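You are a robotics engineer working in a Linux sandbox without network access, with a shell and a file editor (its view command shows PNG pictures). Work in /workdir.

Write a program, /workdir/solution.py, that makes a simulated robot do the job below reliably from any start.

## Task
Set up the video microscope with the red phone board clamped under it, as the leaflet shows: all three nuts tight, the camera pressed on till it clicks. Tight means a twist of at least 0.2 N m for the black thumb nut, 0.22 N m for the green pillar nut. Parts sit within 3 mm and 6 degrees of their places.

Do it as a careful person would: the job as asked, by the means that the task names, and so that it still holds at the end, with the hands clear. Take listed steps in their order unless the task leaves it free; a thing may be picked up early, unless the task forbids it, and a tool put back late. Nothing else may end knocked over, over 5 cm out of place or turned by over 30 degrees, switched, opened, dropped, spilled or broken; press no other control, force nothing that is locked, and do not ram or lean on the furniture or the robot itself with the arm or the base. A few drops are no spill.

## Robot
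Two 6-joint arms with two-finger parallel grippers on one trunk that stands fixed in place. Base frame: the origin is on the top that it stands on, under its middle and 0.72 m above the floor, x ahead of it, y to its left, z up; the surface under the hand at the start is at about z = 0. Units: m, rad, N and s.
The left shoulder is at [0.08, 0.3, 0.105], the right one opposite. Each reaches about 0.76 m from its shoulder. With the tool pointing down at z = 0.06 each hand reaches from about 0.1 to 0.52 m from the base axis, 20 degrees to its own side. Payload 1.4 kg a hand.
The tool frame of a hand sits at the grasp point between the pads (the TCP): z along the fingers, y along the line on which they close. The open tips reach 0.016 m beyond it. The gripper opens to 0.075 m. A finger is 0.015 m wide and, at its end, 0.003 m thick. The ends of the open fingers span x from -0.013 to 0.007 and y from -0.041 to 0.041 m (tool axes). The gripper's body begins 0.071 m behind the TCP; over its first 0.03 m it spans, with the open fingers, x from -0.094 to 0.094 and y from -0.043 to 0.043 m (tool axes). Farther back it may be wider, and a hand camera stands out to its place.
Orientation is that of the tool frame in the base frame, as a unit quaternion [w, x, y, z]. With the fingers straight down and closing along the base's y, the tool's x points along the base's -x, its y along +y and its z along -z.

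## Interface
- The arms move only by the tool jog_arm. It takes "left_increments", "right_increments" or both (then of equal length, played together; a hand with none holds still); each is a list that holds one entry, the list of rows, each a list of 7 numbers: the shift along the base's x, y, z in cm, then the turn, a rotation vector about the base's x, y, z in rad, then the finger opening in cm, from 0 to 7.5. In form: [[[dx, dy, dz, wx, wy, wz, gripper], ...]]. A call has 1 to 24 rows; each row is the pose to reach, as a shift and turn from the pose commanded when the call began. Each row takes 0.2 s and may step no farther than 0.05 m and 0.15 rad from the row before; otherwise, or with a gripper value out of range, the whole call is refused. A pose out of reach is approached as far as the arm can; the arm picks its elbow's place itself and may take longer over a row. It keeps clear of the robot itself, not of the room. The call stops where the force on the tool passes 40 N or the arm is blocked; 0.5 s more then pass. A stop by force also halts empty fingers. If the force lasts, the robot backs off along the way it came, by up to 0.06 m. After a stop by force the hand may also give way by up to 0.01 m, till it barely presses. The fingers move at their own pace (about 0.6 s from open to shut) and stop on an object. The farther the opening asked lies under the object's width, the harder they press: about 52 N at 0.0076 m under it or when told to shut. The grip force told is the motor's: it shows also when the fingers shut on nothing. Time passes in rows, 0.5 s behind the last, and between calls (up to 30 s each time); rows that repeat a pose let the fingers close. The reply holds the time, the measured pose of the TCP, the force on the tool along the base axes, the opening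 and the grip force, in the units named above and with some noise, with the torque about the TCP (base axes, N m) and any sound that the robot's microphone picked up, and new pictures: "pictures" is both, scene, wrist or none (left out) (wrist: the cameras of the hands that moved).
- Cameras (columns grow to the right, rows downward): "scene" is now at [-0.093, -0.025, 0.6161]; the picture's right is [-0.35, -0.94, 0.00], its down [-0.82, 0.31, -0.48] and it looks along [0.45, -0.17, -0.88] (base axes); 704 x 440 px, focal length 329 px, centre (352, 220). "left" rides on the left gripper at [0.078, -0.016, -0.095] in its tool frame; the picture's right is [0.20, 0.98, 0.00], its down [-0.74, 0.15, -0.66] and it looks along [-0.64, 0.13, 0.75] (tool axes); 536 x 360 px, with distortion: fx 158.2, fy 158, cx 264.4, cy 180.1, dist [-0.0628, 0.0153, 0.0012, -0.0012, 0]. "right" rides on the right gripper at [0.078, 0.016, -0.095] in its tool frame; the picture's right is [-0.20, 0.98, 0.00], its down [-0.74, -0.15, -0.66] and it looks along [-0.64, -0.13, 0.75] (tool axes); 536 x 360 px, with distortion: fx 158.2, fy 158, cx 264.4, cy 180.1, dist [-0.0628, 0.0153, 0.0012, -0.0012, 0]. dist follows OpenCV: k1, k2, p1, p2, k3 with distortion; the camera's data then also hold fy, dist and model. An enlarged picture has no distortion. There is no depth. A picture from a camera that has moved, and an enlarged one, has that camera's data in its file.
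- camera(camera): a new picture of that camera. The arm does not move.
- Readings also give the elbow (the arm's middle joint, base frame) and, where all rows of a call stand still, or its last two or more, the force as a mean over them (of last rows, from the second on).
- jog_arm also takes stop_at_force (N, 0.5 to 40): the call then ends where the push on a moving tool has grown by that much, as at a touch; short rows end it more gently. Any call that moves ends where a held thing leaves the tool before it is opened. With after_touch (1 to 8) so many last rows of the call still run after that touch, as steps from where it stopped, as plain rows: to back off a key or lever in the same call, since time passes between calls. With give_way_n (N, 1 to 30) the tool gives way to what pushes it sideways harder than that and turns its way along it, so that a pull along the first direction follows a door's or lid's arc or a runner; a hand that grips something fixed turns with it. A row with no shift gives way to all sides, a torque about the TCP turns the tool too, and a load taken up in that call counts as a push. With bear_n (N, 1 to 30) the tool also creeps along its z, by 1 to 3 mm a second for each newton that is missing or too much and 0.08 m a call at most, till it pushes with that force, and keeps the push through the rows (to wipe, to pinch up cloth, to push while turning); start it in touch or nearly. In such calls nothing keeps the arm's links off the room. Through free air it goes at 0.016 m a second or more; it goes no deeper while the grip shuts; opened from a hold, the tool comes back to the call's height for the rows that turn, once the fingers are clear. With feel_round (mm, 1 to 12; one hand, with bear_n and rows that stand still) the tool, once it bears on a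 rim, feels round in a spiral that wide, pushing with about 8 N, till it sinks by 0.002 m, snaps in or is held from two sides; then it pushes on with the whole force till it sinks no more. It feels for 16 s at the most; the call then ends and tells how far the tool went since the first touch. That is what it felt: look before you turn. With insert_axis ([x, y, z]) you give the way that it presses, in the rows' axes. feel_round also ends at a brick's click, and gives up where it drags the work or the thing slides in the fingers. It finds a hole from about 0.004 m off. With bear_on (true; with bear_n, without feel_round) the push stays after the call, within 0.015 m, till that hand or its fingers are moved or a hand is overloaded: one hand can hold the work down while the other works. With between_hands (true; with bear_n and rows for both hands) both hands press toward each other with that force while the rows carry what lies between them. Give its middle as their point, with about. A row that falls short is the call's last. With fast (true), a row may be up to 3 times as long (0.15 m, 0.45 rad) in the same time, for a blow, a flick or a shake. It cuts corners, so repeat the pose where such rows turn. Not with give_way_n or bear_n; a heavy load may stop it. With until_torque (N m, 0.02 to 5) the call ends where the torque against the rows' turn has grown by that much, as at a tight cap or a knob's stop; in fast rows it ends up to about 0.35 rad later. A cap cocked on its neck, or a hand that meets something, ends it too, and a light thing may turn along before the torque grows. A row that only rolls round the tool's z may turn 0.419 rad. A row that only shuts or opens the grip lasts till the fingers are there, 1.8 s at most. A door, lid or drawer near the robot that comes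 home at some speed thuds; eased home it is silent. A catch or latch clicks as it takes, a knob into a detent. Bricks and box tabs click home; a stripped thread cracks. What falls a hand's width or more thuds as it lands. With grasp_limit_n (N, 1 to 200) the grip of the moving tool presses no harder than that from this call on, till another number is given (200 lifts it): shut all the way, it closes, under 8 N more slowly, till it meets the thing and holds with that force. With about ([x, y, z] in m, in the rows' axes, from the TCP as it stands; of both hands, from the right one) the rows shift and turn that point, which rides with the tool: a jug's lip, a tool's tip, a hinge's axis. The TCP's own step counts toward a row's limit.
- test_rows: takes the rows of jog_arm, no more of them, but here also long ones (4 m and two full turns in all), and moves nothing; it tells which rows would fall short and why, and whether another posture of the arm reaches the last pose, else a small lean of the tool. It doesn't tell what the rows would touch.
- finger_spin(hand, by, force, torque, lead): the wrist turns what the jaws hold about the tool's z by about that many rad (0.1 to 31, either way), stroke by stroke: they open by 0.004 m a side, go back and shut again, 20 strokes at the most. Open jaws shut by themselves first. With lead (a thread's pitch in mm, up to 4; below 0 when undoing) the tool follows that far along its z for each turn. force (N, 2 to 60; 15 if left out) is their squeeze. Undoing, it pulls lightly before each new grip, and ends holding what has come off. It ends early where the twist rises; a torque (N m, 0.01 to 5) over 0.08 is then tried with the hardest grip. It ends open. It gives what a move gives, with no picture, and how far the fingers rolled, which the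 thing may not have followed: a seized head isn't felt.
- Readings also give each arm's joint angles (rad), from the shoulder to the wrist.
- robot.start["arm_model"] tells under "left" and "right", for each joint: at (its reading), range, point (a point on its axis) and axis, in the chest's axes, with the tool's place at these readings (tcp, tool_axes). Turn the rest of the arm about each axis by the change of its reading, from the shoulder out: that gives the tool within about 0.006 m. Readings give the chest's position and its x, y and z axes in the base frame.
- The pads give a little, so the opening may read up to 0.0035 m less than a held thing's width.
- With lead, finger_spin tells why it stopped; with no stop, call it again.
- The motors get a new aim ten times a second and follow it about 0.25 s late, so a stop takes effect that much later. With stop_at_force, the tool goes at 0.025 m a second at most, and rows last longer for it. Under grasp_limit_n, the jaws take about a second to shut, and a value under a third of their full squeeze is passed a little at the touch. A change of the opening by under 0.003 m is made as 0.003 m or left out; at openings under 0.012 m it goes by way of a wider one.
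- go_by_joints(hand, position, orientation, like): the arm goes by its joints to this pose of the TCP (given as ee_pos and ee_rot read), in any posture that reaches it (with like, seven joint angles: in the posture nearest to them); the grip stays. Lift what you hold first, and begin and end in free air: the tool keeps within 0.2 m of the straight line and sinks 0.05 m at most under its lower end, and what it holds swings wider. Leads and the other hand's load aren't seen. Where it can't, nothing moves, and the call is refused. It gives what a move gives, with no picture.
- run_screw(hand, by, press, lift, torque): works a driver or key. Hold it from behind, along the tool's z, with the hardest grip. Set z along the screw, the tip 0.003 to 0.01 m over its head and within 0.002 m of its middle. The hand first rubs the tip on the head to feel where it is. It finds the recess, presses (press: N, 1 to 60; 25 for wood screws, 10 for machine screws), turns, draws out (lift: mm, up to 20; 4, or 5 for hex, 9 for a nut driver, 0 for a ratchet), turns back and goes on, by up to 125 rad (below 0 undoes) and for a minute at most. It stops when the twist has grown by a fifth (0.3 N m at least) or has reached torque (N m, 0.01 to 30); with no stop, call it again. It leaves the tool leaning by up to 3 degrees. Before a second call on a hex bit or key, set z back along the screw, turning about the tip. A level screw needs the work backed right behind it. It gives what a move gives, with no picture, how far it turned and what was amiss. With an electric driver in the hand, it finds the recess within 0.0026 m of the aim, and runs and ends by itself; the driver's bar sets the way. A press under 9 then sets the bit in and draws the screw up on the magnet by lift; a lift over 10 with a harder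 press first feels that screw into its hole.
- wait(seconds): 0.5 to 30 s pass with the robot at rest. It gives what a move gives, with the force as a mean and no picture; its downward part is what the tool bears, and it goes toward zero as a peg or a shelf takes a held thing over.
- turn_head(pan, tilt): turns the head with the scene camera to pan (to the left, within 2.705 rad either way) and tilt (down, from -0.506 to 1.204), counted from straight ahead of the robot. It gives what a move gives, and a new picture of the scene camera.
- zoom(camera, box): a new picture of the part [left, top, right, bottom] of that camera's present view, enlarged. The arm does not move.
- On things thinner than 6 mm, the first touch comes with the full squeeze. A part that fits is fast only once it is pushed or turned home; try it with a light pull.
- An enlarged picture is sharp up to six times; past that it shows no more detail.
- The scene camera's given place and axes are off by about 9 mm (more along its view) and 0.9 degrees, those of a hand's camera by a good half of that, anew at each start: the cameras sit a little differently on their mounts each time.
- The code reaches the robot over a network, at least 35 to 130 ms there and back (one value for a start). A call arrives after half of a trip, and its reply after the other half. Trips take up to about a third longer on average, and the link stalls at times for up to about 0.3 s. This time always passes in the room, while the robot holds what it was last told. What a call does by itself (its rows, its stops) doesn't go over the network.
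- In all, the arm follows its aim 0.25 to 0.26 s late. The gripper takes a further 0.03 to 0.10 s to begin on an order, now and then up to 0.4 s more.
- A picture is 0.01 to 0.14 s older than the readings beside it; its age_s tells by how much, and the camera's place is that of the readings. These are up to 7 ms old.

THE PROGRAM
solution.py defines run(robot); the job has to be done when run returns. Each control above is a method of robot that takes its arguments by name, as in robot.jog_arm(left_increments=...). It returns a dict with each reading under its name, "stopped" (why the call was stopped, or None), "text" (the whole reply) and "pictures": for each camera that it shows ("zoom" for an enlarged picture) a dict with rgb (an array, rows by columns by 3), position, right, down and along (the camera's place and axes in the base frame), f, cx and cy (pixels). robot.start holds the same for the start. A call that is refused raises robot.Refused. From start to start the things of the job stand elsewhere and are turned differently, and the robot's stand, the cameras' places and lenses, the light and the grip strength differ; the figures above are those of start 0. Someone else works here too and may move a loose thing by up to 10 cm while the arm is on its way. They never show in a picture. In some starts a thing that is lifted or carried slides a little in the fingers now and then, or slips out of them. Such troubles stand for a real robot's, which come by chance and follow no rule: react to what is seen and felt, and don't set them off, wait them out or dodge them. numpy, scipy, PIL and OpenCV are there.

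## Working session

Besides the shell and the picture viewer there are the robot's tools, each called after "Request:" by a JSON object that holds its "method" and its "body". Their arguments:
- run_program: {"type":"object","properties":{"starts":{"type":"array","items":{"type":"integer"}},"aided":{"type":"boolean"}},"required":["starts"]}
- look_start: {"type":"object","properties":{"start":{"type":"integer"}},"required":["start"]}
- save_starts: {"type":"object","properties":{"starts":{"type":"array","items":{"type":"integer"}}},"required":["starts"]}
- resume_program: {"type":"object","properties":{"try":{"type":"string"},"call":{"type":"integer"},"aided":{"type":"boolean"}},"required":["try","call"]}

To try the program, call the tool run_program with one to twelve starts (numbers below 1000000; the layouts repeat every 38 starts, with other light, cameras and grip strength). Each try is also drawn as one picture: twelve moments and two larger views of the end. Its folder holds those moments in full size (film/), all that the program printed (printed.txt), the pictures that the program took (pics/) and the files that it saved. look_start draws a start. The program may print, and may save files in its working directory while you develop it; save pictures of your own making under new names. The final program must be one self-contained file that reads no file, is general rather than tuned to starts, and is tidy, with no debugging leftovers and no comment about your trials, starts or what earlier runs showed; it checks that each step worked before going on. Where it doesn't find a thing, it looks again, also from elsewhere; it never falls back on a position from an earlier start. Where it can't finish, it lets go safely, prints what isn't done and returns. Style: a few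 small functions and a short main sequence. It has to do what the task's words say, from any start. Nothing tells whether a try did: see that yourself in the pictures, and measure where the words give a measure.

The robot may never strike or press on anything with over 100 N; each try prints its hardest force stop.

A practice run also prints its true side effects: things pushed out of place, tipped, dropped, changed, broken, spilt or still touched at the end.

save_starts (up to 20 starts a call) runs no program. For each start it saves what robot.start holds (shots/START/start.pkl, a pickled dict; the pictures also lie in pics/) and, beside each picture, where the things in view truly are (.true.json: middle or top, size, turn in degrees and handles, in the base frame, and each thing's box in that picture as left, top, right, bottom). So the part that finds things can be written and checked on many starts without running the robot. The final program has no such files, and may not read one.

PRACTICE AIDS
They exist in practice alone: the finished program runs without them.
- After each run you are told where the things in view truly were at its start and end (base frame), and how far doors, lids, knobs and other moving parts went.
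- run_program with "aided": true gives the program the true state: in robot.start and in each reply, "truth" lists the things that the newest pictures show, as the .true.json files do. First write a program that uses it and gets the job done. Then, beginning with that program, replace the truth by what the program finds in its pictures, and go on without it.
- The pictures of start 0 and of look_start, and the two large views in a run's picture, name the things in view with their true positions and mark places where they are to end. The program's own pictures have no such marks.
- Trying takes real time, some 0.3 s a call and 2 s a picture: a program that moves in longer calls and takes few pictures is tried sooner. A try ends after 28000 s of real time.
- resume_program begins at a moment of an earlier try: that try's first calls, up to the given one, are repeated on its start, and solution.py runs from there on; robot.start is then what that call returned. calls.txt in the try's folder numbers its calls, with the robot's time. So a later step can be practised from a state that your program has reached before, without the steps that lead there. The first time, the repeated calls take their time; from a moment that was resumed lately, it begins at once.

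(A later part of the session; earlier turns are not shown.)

```bash
cd /workdir && cat dev/src/00_base.py dev/src/10_solid.py dev/src/15_models.py
```

```text
"""Sets up the video microscope as its leaflet shows.

Every part has a small solid model. Its place is found by fitting that model's edges to enlarged pictures, both
where it lies and in the fingers, and it is then steered onto its seat relative to the stand seen in the same view.
Lengths are in mm, angles in rad; poses are 4 x 4 matrices in the base frame.
"""
import math
from dataclasses import dataclass, replace
from functools import lru_cache
from itertools import product

import cv2
import numpy as np
from scipy import ndimage
from scipy.sparse.csgraph import dijkstra
from scipy.spatial.transform import Rotation

PI = math.pi
UP = np.array([0.0, 0.0, 1.0])


class Trouble(Exception):
    """A step did not work out."""


# ---------------------------------------------------------------- poses

def rx(a):
    c, s = math.cos(a), math.sin(a)
    return np.array([[1, 0, 0], [0, c, -s], [0, s, c]])


def ry(a):
    c, s = math.cos(a), math.sin(a)
    return np.array([[c, 0, s], [0, 1, 0], [-s, 0, c]])


def rz(a):
    c, s = math.cos(a), math.sin(a)
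    return np.array([[c, -s, 0], [s, c, 0], [0, 0, 1]])


def rot(vector):
    return cv2.Rodrigues(np.array(vector, float))[0]


def rotvec(R):
    return Rotation.from_matrix(R).as_rotvec()


def pose(p=(0, 0, 0), R=None):
    T = np.eye(4)
    T[:3, 3] = p
    if R is not None:
        T[:3, :3] = R
    return T


def inv(T):
    return pose(-T[:3, :3].T @ T[:3, 3], T[:3, :3].T)


def apply(T, points):
    return np.asarray(points) @ T[:3, :3].T + T[:3, 3]


def moved(T, d):
    """T shifted by d[:3] and turned about its own origin by d[3:], both in the axes that T is given in."""
    return pose(T[:3, 3] + d[:3], rot(d[3:]) @ T[:3, :3])


def gap(A, B):
    """The move that takes A to B."""
    return np.r_[B[:3, 3] - A[:3, 3], rotvec(B[:3, :3] @ A[:3, :3].T)]


def lifted(T, height):
    return pose(T[:3, 3] + UP * height, T[:3, :3])


def yaw_of(T):
    return math.atan2(T[1, 0] - T[0, 1], T[0, 0] + T[1, 1])


def norm(v):
    return float(np.linalg.norm(v))


def unit(v):
    return v / np.maximum(np.linalg.norm(v, axis=-1, keepdims=True), 1e-9)


def dots(a, b):
    return np.einsum('...i,...i->...', a, b)


# ---------------------------------------------------------------- solids

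def rect(x0, x1, y0, y1, radius=0.0):
    """A rectangle's outline, anticlockwise, with corners of that radius."""
    x0, x1 = sorted((x0, x1))
    y0, y1 = sorted((y0, y1))
    arc = np.linspace(0, PI / 2, 5 if radius > 3 else 4 if radius else 1)
    corners = (x1 - radius, y1 - radius), (x0 + radius, y1 - radius), (x0 + radius, y0 + radius), (x1 - radius, y0 + radius)
    return np.array([(x + radius * math.cos(a + k * PI / 2), y + radius * math.sin(a + k * PI / 2))
                     for k, (x, y) in enumerate(corners) for a in arc])


def square(side, radius=0.0, x=0.0):
    return rect(x - side / 2, x + side / 2, -side / 2, side / 2, radius)


def disc(radius, x=0.0, y=0.0):
    count = 16 if radius < 6 else 32
    a = np.arange(count) * 2 * PI / count
    return np.c_[np.cos(a), np.sin(a)] * radius * (1 + (PI / count) ** 2 / 3) + (x, y)


class Solid:
    """A convex block between two heights, with holes (outline, floor height) going down from its top."""

    def __init__(self, outline, z0, z1, colour, top=None, holes=(), fillet=0.0, at=None, edges=True):
        self.at = np.eye(4) if at is None else at
        self.colour, self.fillet, self.rims = np.array(colour, float), fillet, []
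        self.corners, self.planes = self.block(outline, outline if top is None else top, z0, z1, 1)
        self.holes = [self.block(hole, hole, floor, z1, -1, floor <= z0)[1] for hole, floor in holes]
        self.middle = (self.corners.max(0) + self.corners.min(0)) / 2
        self.radius = np.linalg.norm(self.corners - self.middle, axis=1).max()
        if not edges:
            self.rims = []

    def block(self, lower, upper, z0, z1, sign, through=True):
        """Corners and planes of the block (sign 1) or of a hole (-1); its edges are added to self.rims."""
        lo, hi = (apply(self.at, np.c_[outline, np.full(len(outline), z)]) for outline, z in ((lower, z0), (upper, z1)))
        lo_next, hi_next = np.roll(lo, -1, 0), np.roll(hi, -1, 0)
        sides = unit(np.cross(hi_next - lo, hi - lo_next))
        up = np.tile(self.at[:3, 2], (len(lo), 1))
        self.rims.append((hi, hi_next, up, sign * sides))
        if through:
            self.rims.append((lo, lo_next, -up, sign * sides))
        if sign > 0:
            self.rims.append((lo, hi, sides, np.roll(sides, 1, 0)))
        normals = np.r_[sides, up[:1], -up[:1]]
        extra = 0.01 * (sign < 0)
        return np.r_[lo, hi], (normals, np.r_[dots(sides, lo + hi_next) / 2, up[0] @ hi[0] + extra, extra - up[0] @ lo[0]])

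    def hit(self, origin, rays):
        """Depth, surface normal and whether that is inside a hole, for rays from one origin."""
        def span(planes):
            normals, offsets = planes
            slope = rays @ normals.T
            t = (offsets - normals @ origin) / np.where(np.abs(slope) < 1e-9, 1e-9, slope)
            enter, leave = np.where(slope < 0, t, -np.inf), np.where(slope >= 0, t, np.inf)
            return enter.max(1), leave.min(1), normals[enter.argmax(1)], normals[leave.argmin(1)]

        near, far, normal, _ = span(self.planes)
        inner = np.zeros(len(rays), bool)
        for hole in self.holes:
            enter, leave, _, wall = span(hole)
            inside = (enter <= near) & (near < leave)
            near, normal, inner = np.where(inside, leave, near), np.where(inside[:, None], -wall, normal), inner | inside
        return np.where((near < far) & (near > 0), near, np.inf), normal, inner


class Shape:
    """A thing made of solids, with points spread along all their edges."""

    def __init__(self, solids, spacing=1.2):
        self.solids = solids
        self.corners = np.concatenate([s.corners for s in solids])
        self.lo, self.hi = self.corners.min(0), self.corners.max(0)
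        self.middle, self.radius = (self.lo + self.hi) / 2, norm(self.hi - self.lo) / 2
        self.centres, self.radii = np.array([s.middle for s in solids]), np.array([s.radius for s in solids])
        self.normals, self.offsets = (np.concatenate(column) for column in zip(*[s.planes for s in solids]))
        self.starts = np.cumsum([0] + [len(s.planes[1]) for s in solids[:-1]])
        rims = [(*rim, np.full(len(rim[0]), s.fillet)) for s in solids for rim in s.rims]
        if rims:
            a, b, n1, n2, fillet = (np.concatenate(column) for column in zip(*rims))
            length = np.linalg.norm(b - a, axis=1)
            count = np.clip(length / spacing + 0.637, 1, 48).astype(int)
            edge = np.repeat(np.arange(len(a)), count)
            share = (np.arange(len(edge)) - np.repeat(np.cumsum(count) - count, count) + 0.5) / count[edge]
            self.points = a[edge] + (b - a)[edge] * share[:, None]
            self.along, self.n1, self.n2 = unit(b - a)[edge], n1[edge], n2[edge]
            self.fillet, self.length = fillet[edge], (length / count)[edge]

    def distance(self, points):
        """How far the points are from it at least; its holes count as filled."""
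        return np.maximum.reduceat(points @ self.normals.T - self.offsets, self.starts, axis=1).min(1)


TABLE_COLOUR = np.array([134.0, 158.0, 149.0])


def cast(scene, origin, rays):
    """Depth, rough colour and index in the scene (a list of (shape, pose); -1 is the table) that the rays meet."""
    depth, colour = np.full(len(rays), np.inf), np.tile(TABLE_COLOUR, (len(rays), 1))
    owner = np.full(len(rays), -1)
    for index, (shape, T) in enumerate(scene):
        o, d = (origin - T[:3, 3]) @ T[:3, :3], rays @ T[:3, :3]
        toward = shape.centres - o
        near = (d @ toward.T) ** 2 > dots(toward, toward) - shape.radii ** 2
        for k in np.flatnonzero(near.any(0)):
            rows = np.flatnonzero(near[:, k])
            t, normal, inner = shape.solids[k].hit(o, d[rows])
            first = t < depth[rows]
            shade = (0.58 + 0.42 * (normal[first] @ T[2, :3])) * np.where(inner[first], 0.6, 1)
            rows = rows[first]
            depth[rows], colour[rows], owner[rows] = t[first], shape.solids[k].colour * shade[:, None], index
    return depth, colour, owner


# ---------------------------------------------------------------- the kit

WHITE, BLACK, STEEL, GREY = (228, 230, 230), (62, 62, 68), (185, 188, 194), (118, 125, 145)
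TEAL, RED, GOLD, ORANGE = (60, 160, 175), (160, 65, 65), (205, 172, 76), (210, 110, 55)
GREEN, BLUE, YELLOW, BRIGHT = (40, 140, 72), (35, 85, 190), (235, 215, 95), (250, 255, 255)
PILLAR_X, PILLAR_TOP, STUD_Y, STUD_TOP = 83.0, 199.0, 66.0, 46.5


def corner_guides(inner, outer, start, z0, z1, colour):
    """The four L-shaped guides round a seat."""
    legs = (inner[0], outer[0], start[1], outer[1]), (start[0], outer[0], inner[1], outer[1])
    return [Solid(rect(sx * x0, sx * x1, sy * y0, sy * y1), z0, z1, colour, fillet=0.3)
            for sx in (1, -1) for sy in (1, -1) for x0, x1, y0, y1 in legs]


def pin(radius, x, y, z0, z1, edges):
    return [Solid(disc(radius, x, y), z0, z1 - 1.2, STEEL, edges=edges),
            Solid(disc(radius, x, y), z1 - 1.2, z1, STEEL, top=disc(radius - 1, x, y), edges=edges)]


def sleeve(height, colour):
    return Solid(square(30, 2), 0, height, colour, holes=[(square(20.5), 0)], fillet=0.1)


def nut(radius, hub, bore, colour):
    return Shape([Solid(disc(radius), 5, 15, colour, holes=[(disc(bore), 0)], fillet=0.3), Solid(disc(hub), 0, 5, colour)])


def stand_shape():
    """Its origin is on the table under the middle of the board's seat, and x points at the pillar."""
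    solids = [Solid(rect(-55, 105, -100, 100, 10), 0, 16, WHITE, fillet=1.5),
              *corner_guides((29.2, 52.7), (31.5, 55.5), (16.5, 40.5), 16, 20.6, BLACK),
              Solid(square(20, 0, PILLAR_X), 16, 172, (235, 238, 242)),
              Solid(square(20, 0, PILLAR_X), 172, 177, (200, 203, 210), top=square(14, 0, PILLAR_X)),
              *pin(4, PILLAR_X, 0, 177, PILLAR_TOP, True)]
    for side in (1, -1):
        solids += [Solid(rect(-10, 10, 57.1 * side, 90 * side), 16, 22.6, BLACK, fillet=0.3),
                   *pin(3, 0, STUD_Y * side, 22.6, STUD_TOP, False), *pin(2.5, 0, 83 * side, 22.6, 31.5, False)]
    return Shape(solids)


STAND = stand_shape()
CRADLE = Shape([Solid(rect(-28, 28, -52, 52, 3), 0, 5, TEAL, fillet=0.3),
                *corner_guides((20.25, 46.2), (23.4, 49.4), (13.3, 39.2), 5, 7, TEAL)])
BOARD = Shape([Solid(rect(-19.9, 19.9, -46, 46, 1.5), 0, 1.7, RED, fillet=0.2), Solid(rect(-14.3, 15.1, 11.7, 35.5), 1.7, 2.6, STEEL),
               Solid(rect(2.5, 15.2, -12.3, 6.6), 1.7, 2.6, STEEL), Solid(rect(-12.8, 1.4, -30.4, -15.9), 1.7, 2.2, BLACK)])
CLAMP = Shape([Solid(rect(-10, 10, -25, 24), 0, 8, GOLD, holes=[(disc(3.6), 0), (disc(3, 0, 17), 0)], fillet=0.3)])
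THUMB_NUT, PILLAR_NUT = nut(13.1, 8, 3.3, BLACK), nut(17.1, 11, 4.3, GREEN)
LONG_SPACER, SHORT_SPACER = Shape([sleeve(55, BLACK)]), Shape([sleeve(20, ORANGE)])
WASHER = Shape([Solid(disc(16), 0, 5, (195, 198, 208), holes=[(disc(4.6), 0)], fillet=0.3)])
LAMP = Shape([sleeve(22, WHITE), Solid(rect(-56, -15, -8, 8), 0, 12, WHITE, fillet=0.8),
              Solid(disc(29, -PILLAR_X), 0, 16, WHITE, holes=[(disc(18.9, -PILLAR_X), 0)], fillet=0.5),
              Solid(disc(26.9, -PILLAR_X), 16, 16.2, YELLOW, holes=[(disc(20.9, -PILLAR_X), 16)])])
FOCUS_ARM = Shape([sleeve(40, GREY), Solid(rect(-42, -15, -13, 13), 0, 40, GREY, fillet=1.5),
                   Solid(rect(-60, -42, -9, 9), 0, 18, GREY, fillet=0.5),
                   Solid(disc(26, -PILLAR_X), 0, 18, GREY, holes=[(disc(18.4, -PILLAR_X), 0)], fillet=0.1),
                   Solid(disc(12), -25, 25, BLACK, at=pose((-29, 0, 22), rx(PI / 2)))])
BRACKET = Shape([sleeve(24, BLACK), Solid(rect(-8, 8, -26, -15), 0, 24, BLACK, fillet=0.5),
                 Solid(rect(-10.4, 10.4, -143, -26), 0, 24, BLACK, holes=[(rect(-7.6, 7.6, -140, -28.6), 5)], fillet=0.3)])
LENS = Shape([Solid(disc(18), 0, 35, BLACK), Solid(disc(22), 35, 66.8, BLACK), Solid(disc(22), 66.8, 69.4, BRIGHT),
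              Solid(disc(22), 69.4, 75.5, BLACK, fillet=0.3), Solid(disc(12.4), 75.5, 84, BLACK),
              Solid(disc(12.4), 84, 86, STEEL, top=disc(9.7)), Solid(disc(9), 86, 86.1, (45, 55, 125))])
CAMERA = Shape([Solid(disc(22), 0, 26.1, BLUE), Solid(disc(22), 26.1, 27.6, BRIGHT), Solid(disc(22), 27.6, 36, BLUE),
                Solid(disc(22), 36, 40, BLUE, top=disc(19)), Solid(disc(12), 40, 40.1, (80, 80, 88))])
MONITOR = Shape([Solid(rect(-7, 7, -55, 55), 0, 78, WHITE, fillet=2), Solid(rect(-7.2, -7, -48.8, 48.8), 23.9, 73.7, (55, 65, 62))])
BLOCK = Shape([Solid(rect(-13, 13, -42, 42, 3), 0, 8, BLACK, fillet=0.5)])
HOLDER = Shape([Solid(rect(-18, 18, -40, 40, 2), 0, 4, BLACK, fillet=0.4),
                *[Solid(rect(7.7 * side, 11 * side, -35, 35), 4, 17, BLACK, fillet=0.4) for side in (1, -1)]])


# ---------------------------------------------------------------- the robot's own shape

FINGER = np.array([[-62, -95, 3.5, 30], [-45, -59.5, 3, 21.9], [-10.9, -27.8, 0.4, 7.8], [16, -5.3, 0, 3.2]])
FINGER_EDGE, TIP = 7.0, 16.0        # FINGER's rows: z, least x, inner and outer face; its other edge is straight


@lru_cache(maxsize=64)
def fingers(opening, grown=0.0):
    """The two fingers in the tool frame."""
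    solids = []
    for side in (1, -1):
        levels = [rect(x - grown, FINGER_EDGE + grown, side * (opening / 2 + inner), side * (opening / 2 + outer + grown))
                  for _, x, inner, outer in FINGER]
        solids += [Solid(levels[k], FINGER[k, 0], FINGER[k + 1, 0] + grown * (k == 2), (50, 50, 54), top=levels[k + 1],
                         fillet=0.8, edges=k > 0 and not grown) for k in range(3)]
    return Shape(solids)


def bar(radius, z0, z1, x=0.0, y=0.0, at=None):
    return Solid(square(2 * radius, radius / 2) + (x, y), z0, z1, BLACK, at=at, edges=False)


PALM = Shape([Solid(rect(-99, 9, -48, 48), -112, -60, BLACK, edges=False), bar(33, -170, -112, -44), bar(44, -255, -165, -44),
              Solid(rect(9, 100, -28, 28), -122, -97, BLACK, edges=False)])
UPPER_LINK, FORE_LINK = Shape([bar(36, -32, 190), bar(50, 190, 305)]), Shape([bar(36, -25, 285, -55)])
FOOT = Shape([bar(40, 0, 135), Solid(rect(-37, 37, -101, 101), 0, 8, BLACK, edges=False)])
MAST = Shape([bar(54, 0, 15), bar(38, 15, 70), bar(24, 50, 560, at=pose(R=ry(-0.31)))]), pose((14, 0, 0))


@lru_cache(maxsize=64)
def hand_balls(opening):
    """Balls (x, y, z, radius) that fill the gripper and its camera, in the tool frame."""
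    balls = []
    for z in (14.4, 9, 2, -6, -15, -25, -37, -50):
        x, inner, outer = (np.interp(z, FINGER[:, 0], FINGER[:, k]) for k in (1, 2, 3))
        r = (outer - inner) / 2
        balls += [(u, side * (opening / 2 + inner + r), z, r) for side in (1, -1)
                  for u in np.linspace(x + r, FINGER_EDGE - r, 3 if z > 0 else 5)]
    balls += [(x, y, -77, 15) for x in np.linspace(-82, -8, 5) for y in (-30, -10, 10, 30)]
    balls += [(x, side * (opening / 2 + 16), -64, 12) for x in (-83, -44, -5) for side in (1, -1)]
    balls += [(-44, 0, -112, 32), (-44, 0, -145, 32), (-82, 0, -102, 14), (-44, 0, -180, 44)]
    return np.array(balls + [(85, 16, -104, 19), (85, -16, -104, 19), (58, 0, -110, 17), (26, 0, -110, 14)])
```

```bash
cd /workdir && cat dev/src/20_vision.py dev/src/25_search.py dev/src/30_kin.py dev/src/40_belief.py
```

```text
# ---------------------------------------------------------------- fitting models to pictures

class View:
    """An undistorted picture and the pose T of its camera."""

    def __init__(self, picture, T=None):
        self.f, self.centre = picture['f'], np.array([picture['cx'], picture['cy']]) - 0.5
        self.told = pose(1000 * np.array(picture['position']),
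                         rot(rotvec(np.array([picture['right'], picture['down'], picture['along']]).T)))
        self.T = self.told if T is None else T
        rgb = np.ascontiguousarray(picture['rgb'], np.float32)
        if picture.get('dist') is not None:
            K = np.array([[self.f, 0, self.centre[0]], [0, picture['fy'], self.centre[1]], [0, 0, 1]])
            rgb = cv2.undistort(rgb, K, np.array(picture['dist'], float), None, np.r_[K[:1], [[0, self.f, K[1, 2]]], K[2:]])
        self.rgb, self.size, self.blurred = rgb, np.array(rgb.shape[1::-1]), {}

    def project(self, points):
        v = (points - self.T[:3, 3]) @ self.T[:3, :3]
        return self.f * v[..., :2] / np.maximum(v[..., 2:], 1e-3) + self.centre

    def rays(self, pixels):
        v = (np.asarray(pixels, float) - self.centre) / self.f
        return unit(np.concatenate([v, np.ones_like(v[..., :1])], -1)) @ self.T[:3, :3].T

    def on_level(self, pixels, z):
        rays = self.rays(pixels)
        return self.T[:3, 3] + rays * (z - self.T[2, 3]) / np.minimum(rays[..., 2:], -1e-3)

    def scale(self, point):
        """Pixels per mm at that point."""
        return self.f / max((point - self.T[:3, 3]) @ self.T[:3, 2], 20.0)

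    def inside(self, pixels, margin=3):
        return ((pixels > margin) & (pixels < self.size - 1 - margin)).all(-1)

    def colours(self, pixels, blur=0.7):
        if blur not in self.blurred:
            self.blurred[blur] = cv2.GaussianBlur(self.rgb, (0, 0), blur)
        at = np.asarray(pixels, np.float32)
        grid = at if at.ndim == 3 else at[None]
        found = cv2.remap(self.blurred[blur], grid, None, cv2.INTER_LINEAR, borderMode=cv2.BORDER_REPLICATE)
        return found.reshape(at.shape[:-1] + (3,))


class Edges:
    """Those edge points of a shape at pose T that the view should show, and the change of colour across each."""

    def __init__(self, view, shape, T, others=(), most=420):
        eye = apply(inv(T), view.T[:3, 3])
        sight = unit(shape.points - eye)
        front1, front2 = dots(sight, shape.n1) < 0, dots(sight, shape.n2) < 0
        outline = front1 != front2
        clear = (shape.points[:, 2] > 0.2) | (T[2, 3] > 9.5)        # a contact shadow blurs the foot of what rests
        rows = np.flatnonzero(clear & (outline | (front1 & (dots(shape.n1, shape.n2) < 0.85))))
        rows = rows[view.inside(view.project(apply(T, shape.points[rows])), 4)]
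        reach = np.cumsum(shape.length[rows] * np.linalg.norm(np.cross(shape.along[rows], sight[rows]), axis=1))
        step = max(3.0 / view.scale(apply(T, shape.middle)), reach[-1] / (2 * most) if len(rows) else 0)
        rows = rows[np.diff(reach // step, prepend=0) > 0]
        both = shape.n1[rows] + shape.n2[rows]
        grazed = unit(np.cross(shape.along[rows], sight[rows]))
        grazed = np.where(outline[rows, None], grazed * np.sign(dots(grazed, both))[:, None], unit(both))
        rounding = shape.fillet[rows, None] * (grazed - both / (1 + dots(shape.n1[rows], shape.n2[rows]))[:, None])
        sharp = apply(T, shape.points[rows])
        pixels = view.project(sharp)
        tangent = unit(view.project(sharp + 0.1 * shape.along[rows] @ T[:3, :3].T) - pixels)
        normal = tangent[:, ::-1] * (1, -1)
        rays = view.rays(np.concatenate([pixels, pixels + 1.6 * normal, pixels - 1.6 * normal]))
        depth, colour, owner = (a.reshape(3, len(rows), *a.shape[1:]) for a in cast([(shape, T), *others], view.T[:3, 3], rays))
        distance = np.linalg.norm(sharp - view.T[:3, 3], axis=1)
        hidden = (depth[0] < distance - 0.6) | ((owner[1:] > 0) & (depth[1:] < distance - 3)).any(0)
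        change = colour[1] - colour[2]
        keep = ~hidden & (np.linalg.norm(change, axis=1) > 0.16 * colour[1:].mean((0, 2)) + 8) & (owner[1:] == 0).any(0)
        self.view, self.rows, self.normal, self.change = view, rows[keep], normal[keep], change[keep]
        self.local = (shape.points[rows] + rounding)[keep]
        self.outer = (owner[1:] != 0).any(0)[keep]

    def jacobian(self, T):
        """Pixels of the points, and how they shift across their edges as T is moved."""
        view, points = self.view, apply(T, self.local)
        v = (points - view.T[:3, 3]) @ view.T[:3, :3]
        slope = np.c_[self.normal, -dots(self.normal, v[:, :2]) / v[:, 2]] * view.f / v[:, 2:] @ view.T[:3, :3].T
        return view.project(points), np.c_[slope, np.cross(points - T[:3, 3], slope)]

    def response(self, pixels, half, blur):
        """How much the picture looks like the expected edge at pixels (points x places x 2); may exceed 1."""
        across = half * self.normal[:, None]
        a, b = self.view.colours(pixels + across, blur), self.view.colours(pixels - across, blur)
        along = dots(a - b, unit(self.change)[:, None])
        agreement = np.maximum(along, 0) / (np.linalg.norm(a - b, axis=2) + 1e-3)
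        return np.maximum(along, 0) * agreement / (6 + 0.075 * (a + b).mean(2))

    def peaks(self, T, reach):
        """Offsets across each edge at which the picture has an edge like it, and their weights."""
        pixels, _ = self.jacobian(T)
        steps = np.arange(-reach, reach + 1.0)
        line = pixels[:, None] + steps[None, :, None] * self.normal[:, None]
        sideways = (self.normal[:, ::-1] * (1.5, -1.5))[:, None]
        profile = sum(self.view.colours(line + k * sideways) for k in (-1, 0, 1)) / 3
        slope = profile[:, 2:] - profile[:, :-2]
        along = np.maximum(dots(slope, unit(self.change)[:, None]), 0)
        left, mid, right = along[:, :-2], along[:, 1:-1], along[:, 2:]
        strength = mid ** 2 / (np.linalg.norm(slope[:, 1:-1], axis=2) + 1e-3) / (5 + 0.1 * profile[:, 2:-2].mean(2))
        weight = np.where((mid >= left) & (mid > right), strength ** 2 / (1 + strength ** 2), 0)
        offset = steps[2:-2] + np.clip((right - left) / (2 * (2 * mid - left - right) + 1e-6), -0.5, 0.5)
        best = np.argsort(-weight, axis=1)[:, :5]
        return pixels, np.take_along_axis(offset, best, 1), np.take_along_axis(weight, best, 1)


@dataclass
class Fit:
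    T: np.ndarray
    score: float = 0.0                                      # share of the expected edges that were found
    count: int = 0                                          # edge points in sight
    middle: np.ndarray = None                               # where those lie
    info: np.ndarray = None                                 # inverse covariance from the picture
    pull: np.ndarray = None                                 # info times the move that the picture alone asks for


def search_near(view, shape, T, cov, others):
    """The best pose on a grid over what cov allows round T, and the grid's step in pixels."""
    edges = Edges(view, shape, T, others, most=45)
    if len(edges.local) < 6:
        return T, 0.0
    root = np.linalg.cholesky(cov)
    _, sizes, ways = np.linalg.svd(edges.jacobian(T)[1] @ root / math.sqrt(len(edges.local)), full_matrices=False)
    step = 2.5
    while np.prod(2 * np.round(3.2 * sizes / step) + 1) > 4000:
        step *= 1.2
    grid = np.meshgrid(*[np.arange(-n, n + 1) * step / max(size, 1e-6) for size in sizes for n in [round(3.2 * size / step)]])
    grid = np.stack(grid, -1).reshape(-1, 6)
    moves, points = grid @ ways @ root.T, apply(T, edges.local)[:, None]
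    response = edges.response(view.project(points + moves[:, :3] + np.cross(moves[:, 3:], points - T[:3, 3])), 0.7 * step, round(step) / 2)
    best = np.argmax((response ** 2 / (1 + response ** 2)).mean(0) - 0.006 * dots(grid, grid))
    return moved(T, moves[best]), step


def refine(view, shape, T, prior, cov, others=(), reaches=(10, 5)):
    """Moves T till the shape's edges lie on those of the picture; prior and cov tell what was known before."""
    stiffness = np.linalg.inv(cov)
    for reach in reaches:
        edges = Edges(view, shape, T, others)
        if len(edges.local) < 6:
            return Fit(T)
        start, offset, weight = edges.peaks(T, reach + 2)
        noise = (0.3 ** 2 + (0.08 * view.scale(apply(T, edges.local.mean(0)))) ** 2) * max(1, len(start) / 25)
        for sigma in np.geomspace(max(reach / 2.5, 1.2), 0.9, 7):
            pixels, J = edges.jacobian(T)
            miss = offset - dots(pixels - start, edges.normal)[:, None]
            like = weight * np.exp(-0.5 * (miss / sigma) ** 2)
            share = like / (like.sum(1, keepdims=True) + 0.12) / (noise * sigma)
            info, pull = (J.T * share.sum(1)) @ J, J.T @ (share * miss).sum(1)
            step = np.linalg.solve(info + stiffness, pull + stiffness @ gap(T, prior))
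            T = moved(T, step)
    support = np.minimum((weight * np.exp(-0.5 * (miss / 1.3) ** 2)).max(1) / 0.6, 1)
    return Fit(T, float(support.mean()), len(support), apply(T, edges.local.mean(0)), info, pull - info @ step)


def locate(view, shape, T, cov, others):
    """Fits the shape to the picture, wherever cov allows it to be round T."""
    start, step = search_near(view, shape, T, cov, others)
    return refine(view, shape, start, T, cov, others, (round(2 * step) + 2, 5))


# ---------------------------------------------------------------- finding things by colour and outline

def tones(rgb):
    """Colours as two ratios and a brightness, all logarithmic."""
    v = np.log(np.asarray(rgb, np.float32) + 15)
    return np.stack([v[..., 0] - v[..., 1], v[..., 2] - v[..., 1], v.max(-1)], -1)


def likeness(seen, expected):
    """How well tones agree, from 0 to 1, allowing for shade and shine."""
    d = seen - expected
    width = 0.085 + 0.22 * np.hypot(expected[..., 0], expected[..., 1]) + 0.07 * (expected[..., 2] < 4.35)
    return np.exp(-0.5 * ((d[..., 0] ** 2 + d[..., 1] ** 2) / width ** 2 + (d[..., 2] / 0.5) ** 2))


TABLE_GRID = np.array([(x, y, 0.0) for x in range(-60, 760, 20) for y in range(-900, 700, 20)])


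class Survey:
    """A wide view of the table, and which of its pixels show the bare mat, the robot, or a thing already found."""

    def __init__(self, view, robot_bodies):
        self.view = view
        self.robot = np.zeros(view.rgb.shape[:2], bool)
        for shape, T in robot_bodies:
            for solid in shape.solids:
                self.robot |= self.outline(solid, T, 3)
        pixels = view.project(TABLE_GRID)
        colours = view.colours(pixels[view.inside(pixels)])
        greenish = colours[likeness(tones(colours), tones(TABLE_COLOUR * (0.94, 1, 0.96))) > 0.2]
        self.tones = tones(cv2.GaussianBlur(view.rgb, (0, 0), 1.0) * TABLE_COLOUR / np.median(greenish, axis=0))
        d = self.tones - tones(TABLE_COLOUR)
        self.mat = (np.hypot(d[..., 0], d[..., 1]) < 0.085) & (d[..., 2] > -0.9) & (d[..., 2] < 0.4)
        self.explained, self.covered = self.robot.copy(), np.zeros_like(self.robot)

    def outline(self, solid, T, margin):
        mask, corners = np.zeros(self.robot.shape, np.uint8), apply(T, solid.corners)
        corners = corners[(corners - self.view.T[:3, 3]) @ self.view.T[:3, 2] > 15]
        if len(corners):
            hull = cv2.convexHull(np.clip(self.view.project(corners), -20000, 20000).astype(np.int32))
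            cv2.fillConvexPoly(mask, hull, 1)
            cv2.polylines(mask, [hull], True, 1, int(2 * margin * self.view.scale(corners.mean(0))) + 1)
        return mask > 0

    def explain(self, shape, T):
        for solid in shape.solids:
            mask = self.outline(solid, T, 4)
            self.covered |= mask
            self.explained[mask] |= likeness(self.tones[mask], tones(0.85 * solid.colour)) > 0.1

    def lookup(self, image, pixels):
        at = np.clip(np.round(pixels).astype(int), 0, self.view.size - 1)
        return image[at[..., 1], at[..., 0]]

    def candidates(self, shape, T, most):
        """Places where about as much of the shape's colours shows as it would give, the likeliest first."""
        middle = apply(T, shape.middle)
        grid = np.stack(np.meshgrid(np.arange(-80, 800, 3.0), np.arange(-950, 750, 3.0), middle[2:]), -1)[:, :, 0]
        pixels = self.view.project(grid)
        seen = self.lookup(self.tones, pixels)
        like = np.max([likeness(seen, tones(0.85 * np.array(c))) for c in {tuple(s.colour) for s in shape.solids if s.radius > 0.4 * shape.radius}
                       | {tuple(shape.solids[0].colour)}], 0)
        mat, size = self.lookup(self.mat, pixels) & self.view.inside(pixels), shape.radius / 3
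        like = np.minimum(2 * like, 1) * (self.view.inside(pixels) & ~self.lookup(self.explained, pixels) & ~mat)
        strength = ndimage.gaussian_filter(like, 0.45 * size) - ndimage.gaussian_filter(like, 1.1 * size)
        backdrop = ndimage.grey_opening(~ndimage.binary_opening(mat), int(2 * size) + 6)
        strength *= (1 - 0.6 * backdrop) * (ndimage.gaussian_filter(mat * 1.0, 1.2 * size) > 0.15)
        peaks = (strength == ndimage.maximum_filter(strength, int(size) + 3)) & (strength > max(0.01, 0.15 * strength.max()))
        return grid[peaks][np.argsort(-strength[peaks])[:most]]

    def agreement(self, shape, T, shifts):
        """How much the picture looks like the shape at T, for each of these level shifts."""
        view, middle = self.view, apply(T, shape.middle)
        corners, rim = view.project(apply(T, shape.corners)), 5 * view.scale(middle)
        lo, hi = corners.min(0) - rim, corners.max(0) + rim
        step = math.sqrt(np.prod(hi - lo) / 400)
        pixels = np.stack(np.meshgrid(np.arange(lo[0], hi[0], step), np.arange(lo[1], hi[1], step)), -1)
        _, colour, owner = cast([(shape, T)], view.T[:3, 3], view.rays(pixels.reshape(-1, 2)))
        inside = (owner == 0).reshape(pixels.shape[:2])
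        distance, nearest = ndimage.distance_transform_edt(~inside, return_indices=True)
        used = distance <= max(rim / step, 1)
        expected, inside = tones(colour).reshape(*inside.shape, 3)[nearest[0], nearest[1]][used], inside[used]
        at = pixels[used] + (view.project(middle + shifts) - view.project(middle))[:, None]
        like = likeness(self.lookup(self.tones, at), expected) * ~self.lookup(self.mat, at)
        like = np.where(self.lookup(self.explained, at) | ~view.inside(at, 0), 0.25, like)
        return like[:, inside].mean(1) - 0.7 * like[:, ~inside].mean(1)

    def find(self, shape, rest, symmetry, others, most=10):
        """The best fit of a shape that lies as rest says, turned any way, with its merit."""
        reach = np.linspace(-1, 1, 9) * max(0.3 * shape.radius, 8)
        shifts = np.array([(x, y, 0) for x in reach for y in reach])
        turns = np.arange(0, 2 * PI / symmetry, min(11 / shape.radius, 0.26))
        guesses = []
        for place in self.candidates(shape, rest, most):
            for turn in turns:
                T = pose(R=rz(turn)) @ rest
                T[:2, 3] += (place - apply(T, shape.middle))[:2]
                agreement = self.agreement(shape, T, shifts)
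                guesses.append((agreement.max(), pose(shifts[agreement.argmax()]) @ T))
        best, tried = (0.0, None), []
        for _, T in sorted(guesses, key=lambda guess: -guess[0]):
            if len(tried) < 6 and all(norm(gap(T, U) * (1, 1, 1, 0, 0, 30)) > 14 for U in tried):
                tried.append(T)
                doubt = max(2.5, 0.04 * shape.radius)
                fit = locate(self.view, shape, T, spread((doubt, doubt, 2), (0.012, 0.012, 0.07 if len(turns) > 1 else 0.001)), others)
                merit = fit.score * self.agreement(shape, fit.T, np.zeros((1, 3)))[0] * (fit.count > 12)
                best = max(best, (merit, fit), key=lambda found: found[0])
        return best


# ---------------------------------------------------------------- kinematics

SIDE = {'left': 1, 'right': -1}
UPPER_ARM, FOREARM, FOREARM_BEND, WRIST, HAND = 264.0, 252.2, 0.2405, 74.0, np.array([44.0, 0.0, 166.3])
Q_LOW = np.array([-2.58, -1.535, 0.035, -1.535, -1.535, -2.059])
Q_HIGH = np.array([2.58, 2.059, 3.054, 1.535, 1.535, 2.059])


def links(hand, q):
    """The shoulder, elbow, wrist and hand points, and the tool's pose, at these joint angles."""
    R = rz(q[0])
    shoulder = np.array([60, 300 * SIDE[hand], 105]) + 20 * R[:, 0]
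    elbow = shoulder + UPPER_ARM * (R @ ry(q[1])[:, 2])
    wrist = elbow + FOREARM * (R @ ry(q[1] + q[2] - FOREARM_BEND)[:, 2])
    R = R @ ry(q[1] + q[2] + q[3])
    root = wrist + WRIST * R[:, 2]
    R = R @ rx(q[4]) @ rz(q[5])
    return shoulder, elbow, wrist, root, pose(root + R @ HAND, R)


def fk(hand, q):
    return links(hand, q)[4]


def ik(hand, T):
    """Joint angles for that tool pose (limits are not checked), or None out of reach."""
    w = T[:3, 3] - T[:3, :3] @ HAND - (60, 300 * SIDE[hand], 105)
    turn = math.atan2(w[1], w[0])
    M = rz(-turn) @ T[:3, :3]
    pitch = math.atan2(M[0, 2], M[2, 2]) % (2 * PI)
    out, up = math.hypot(w[0], w[1]) - 20 - WRIST * math.sin(pitch), w[2] - WRIST * math.cos(pitch)
    c = (out * out + up * up - UPPER_ARM ** 2 - FOREARM ** 2) / (2 * UPPER_ARM * FOREARM)
    if abs(c) > 1:
        return None
    bend = math.acos(c)
    lean = math.atan2(out, up) - math.atan2(FOREARM * math.sin(bend), UPPER_ARM + FOREARM * c)
    bend += FOREARM_BEND
    return np.array([turn, lean, bend, pitch - lean - bend, -math.asin(np.clip(M[1, 2], -1, 1)), math.atan2(M[1, 0], M[1, 1])])


def jacobian(hand, q):
    """The tool's move (shift, turn) for each joint's turn."""
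    shoulder, elbow, wrist, root, T = links(hand, q)
    R = rz(q[0])
    axes = np.array([UP, R[:, 1], R[:, 1], R[:, 1], R @ ry(q[1] + q[2] + q[3])[:, 0], T[:3, 2]])
    points = np.array([shoulder - 20 * R[:, 0], shoulder, elbow, wrist, root, root])
    return np.c_[np.cross(axes, T[:3, 3] - points), axes].T


# ---------------------------------------------------------------- what is known, and how well

def lever(r):
    """Turns a rigid move about one point into the same move about a point r farther on."""
    return np.block([[np.eye(3), np.cross(r, np.eye(3))], [np.zeros((3, 3)), np.eye(3)]])


def both(R):
    return np.kron(np.eye(2), R)


def spread(shift, turn):
    """The covariance of a move with those errors, each one number or three."""
    return np.diag(np.r_[np.broadcast_to(shift, 3), np.broadcast_to(turn, 3)] ** 2)


class Belief:
    """A Kalman filter over the errors of the joint readings, of the cameras' mounts and of all things' poses."""
    SIZE = 6 * 32

    def __init__(self):
        self.P, self.owners, self.used = np.zeros((self.SIZE, self.SIZE)), [], 0

    def claim(self, owner, cov):
        slot = slice(self.used, self.used + len(cov))
        self.P[slot, slot], self.used = cov, slot.stop
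        self.owners.append(owner)
        return slot

    def observe(self, H, info, pull):
        """Takes in a measurement of H x, given as its information and that times its deviation."""
        gain = self.P @ H.T @ np.linalg.inv(np.eye(len(H)) + info @ H @ self.P @ H.T)
        change = gain @ pull
        self.P = self.P - gain @ info @ H @ self.P
        self.P = (self.P + self.P.T) / 2
        for owner in self.owners:
            owner.nudge(change[owner.slot])

    def fade(self, slot, kept, cov):
        """Keeps only that share of what is known in the slot, and adds new doubt."""
        self.P[slot] *= np.reshape(kept, (-1, 1))
        self.P[:, slot] *= kept
        self.P[slot, slot] += cov


class Frame:
    """An uncertain pose that rides on a parent frame (None: the base)."""

    def __init__(self, belief, parent, local, cov):
        self.belief, self.parent, self.local, self.slot = belief, parent, local, belief.claim(self, cov)

    @property
    def T(self):
        return self.local if self.parent is None else self.parent.T @ self.local

    def nudge(self, change):
        self.local = moved(self.local, change)

    def slope(self, other=None):
        """How its pose moves with each of the filter's unknowns, in the base frame or as seen from another."""
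        H = np.zeros((6, Belief.SIZE))
        H[:, self.slot] = np.eye(6) if self.parent is None else both(self.parent.T[:3, :3])
        for frame, sign in ((self.parent, 1), (other, -1)):
            if frame is not None:
                H += sign * lever(self.T[:3, 3] - frame.T[:3, 3]) @ frame.slope()
        return H

    def doubt(self, other=None):
        H = self.slope(other)
        return H @ self.belief.P @ H.T

    def loosen(self, cov):
        self.belief.fade(self.slot, 1.0, cov)

    def put(self, parent, T, cov):
        """Forgets where it was."""
        self.parent, self.local = parent, T if parent is None else inv(parent.T) @ T
        self.belief.fade(self.slot, 0.0, cov)

    def attach(self, parent):
        """From now on it rides on that frame."""
        back, A = np.eye(4) if parent is None else inv(parent.T), np.eye(Belief.SIZE)
        A[self.slot] = both(back[:3, :3]) @ self.slope(parent)
        self.belief.P = A @ self.belief.P @ A.T
        self.parent, self.local = parent, back @ self.T
```

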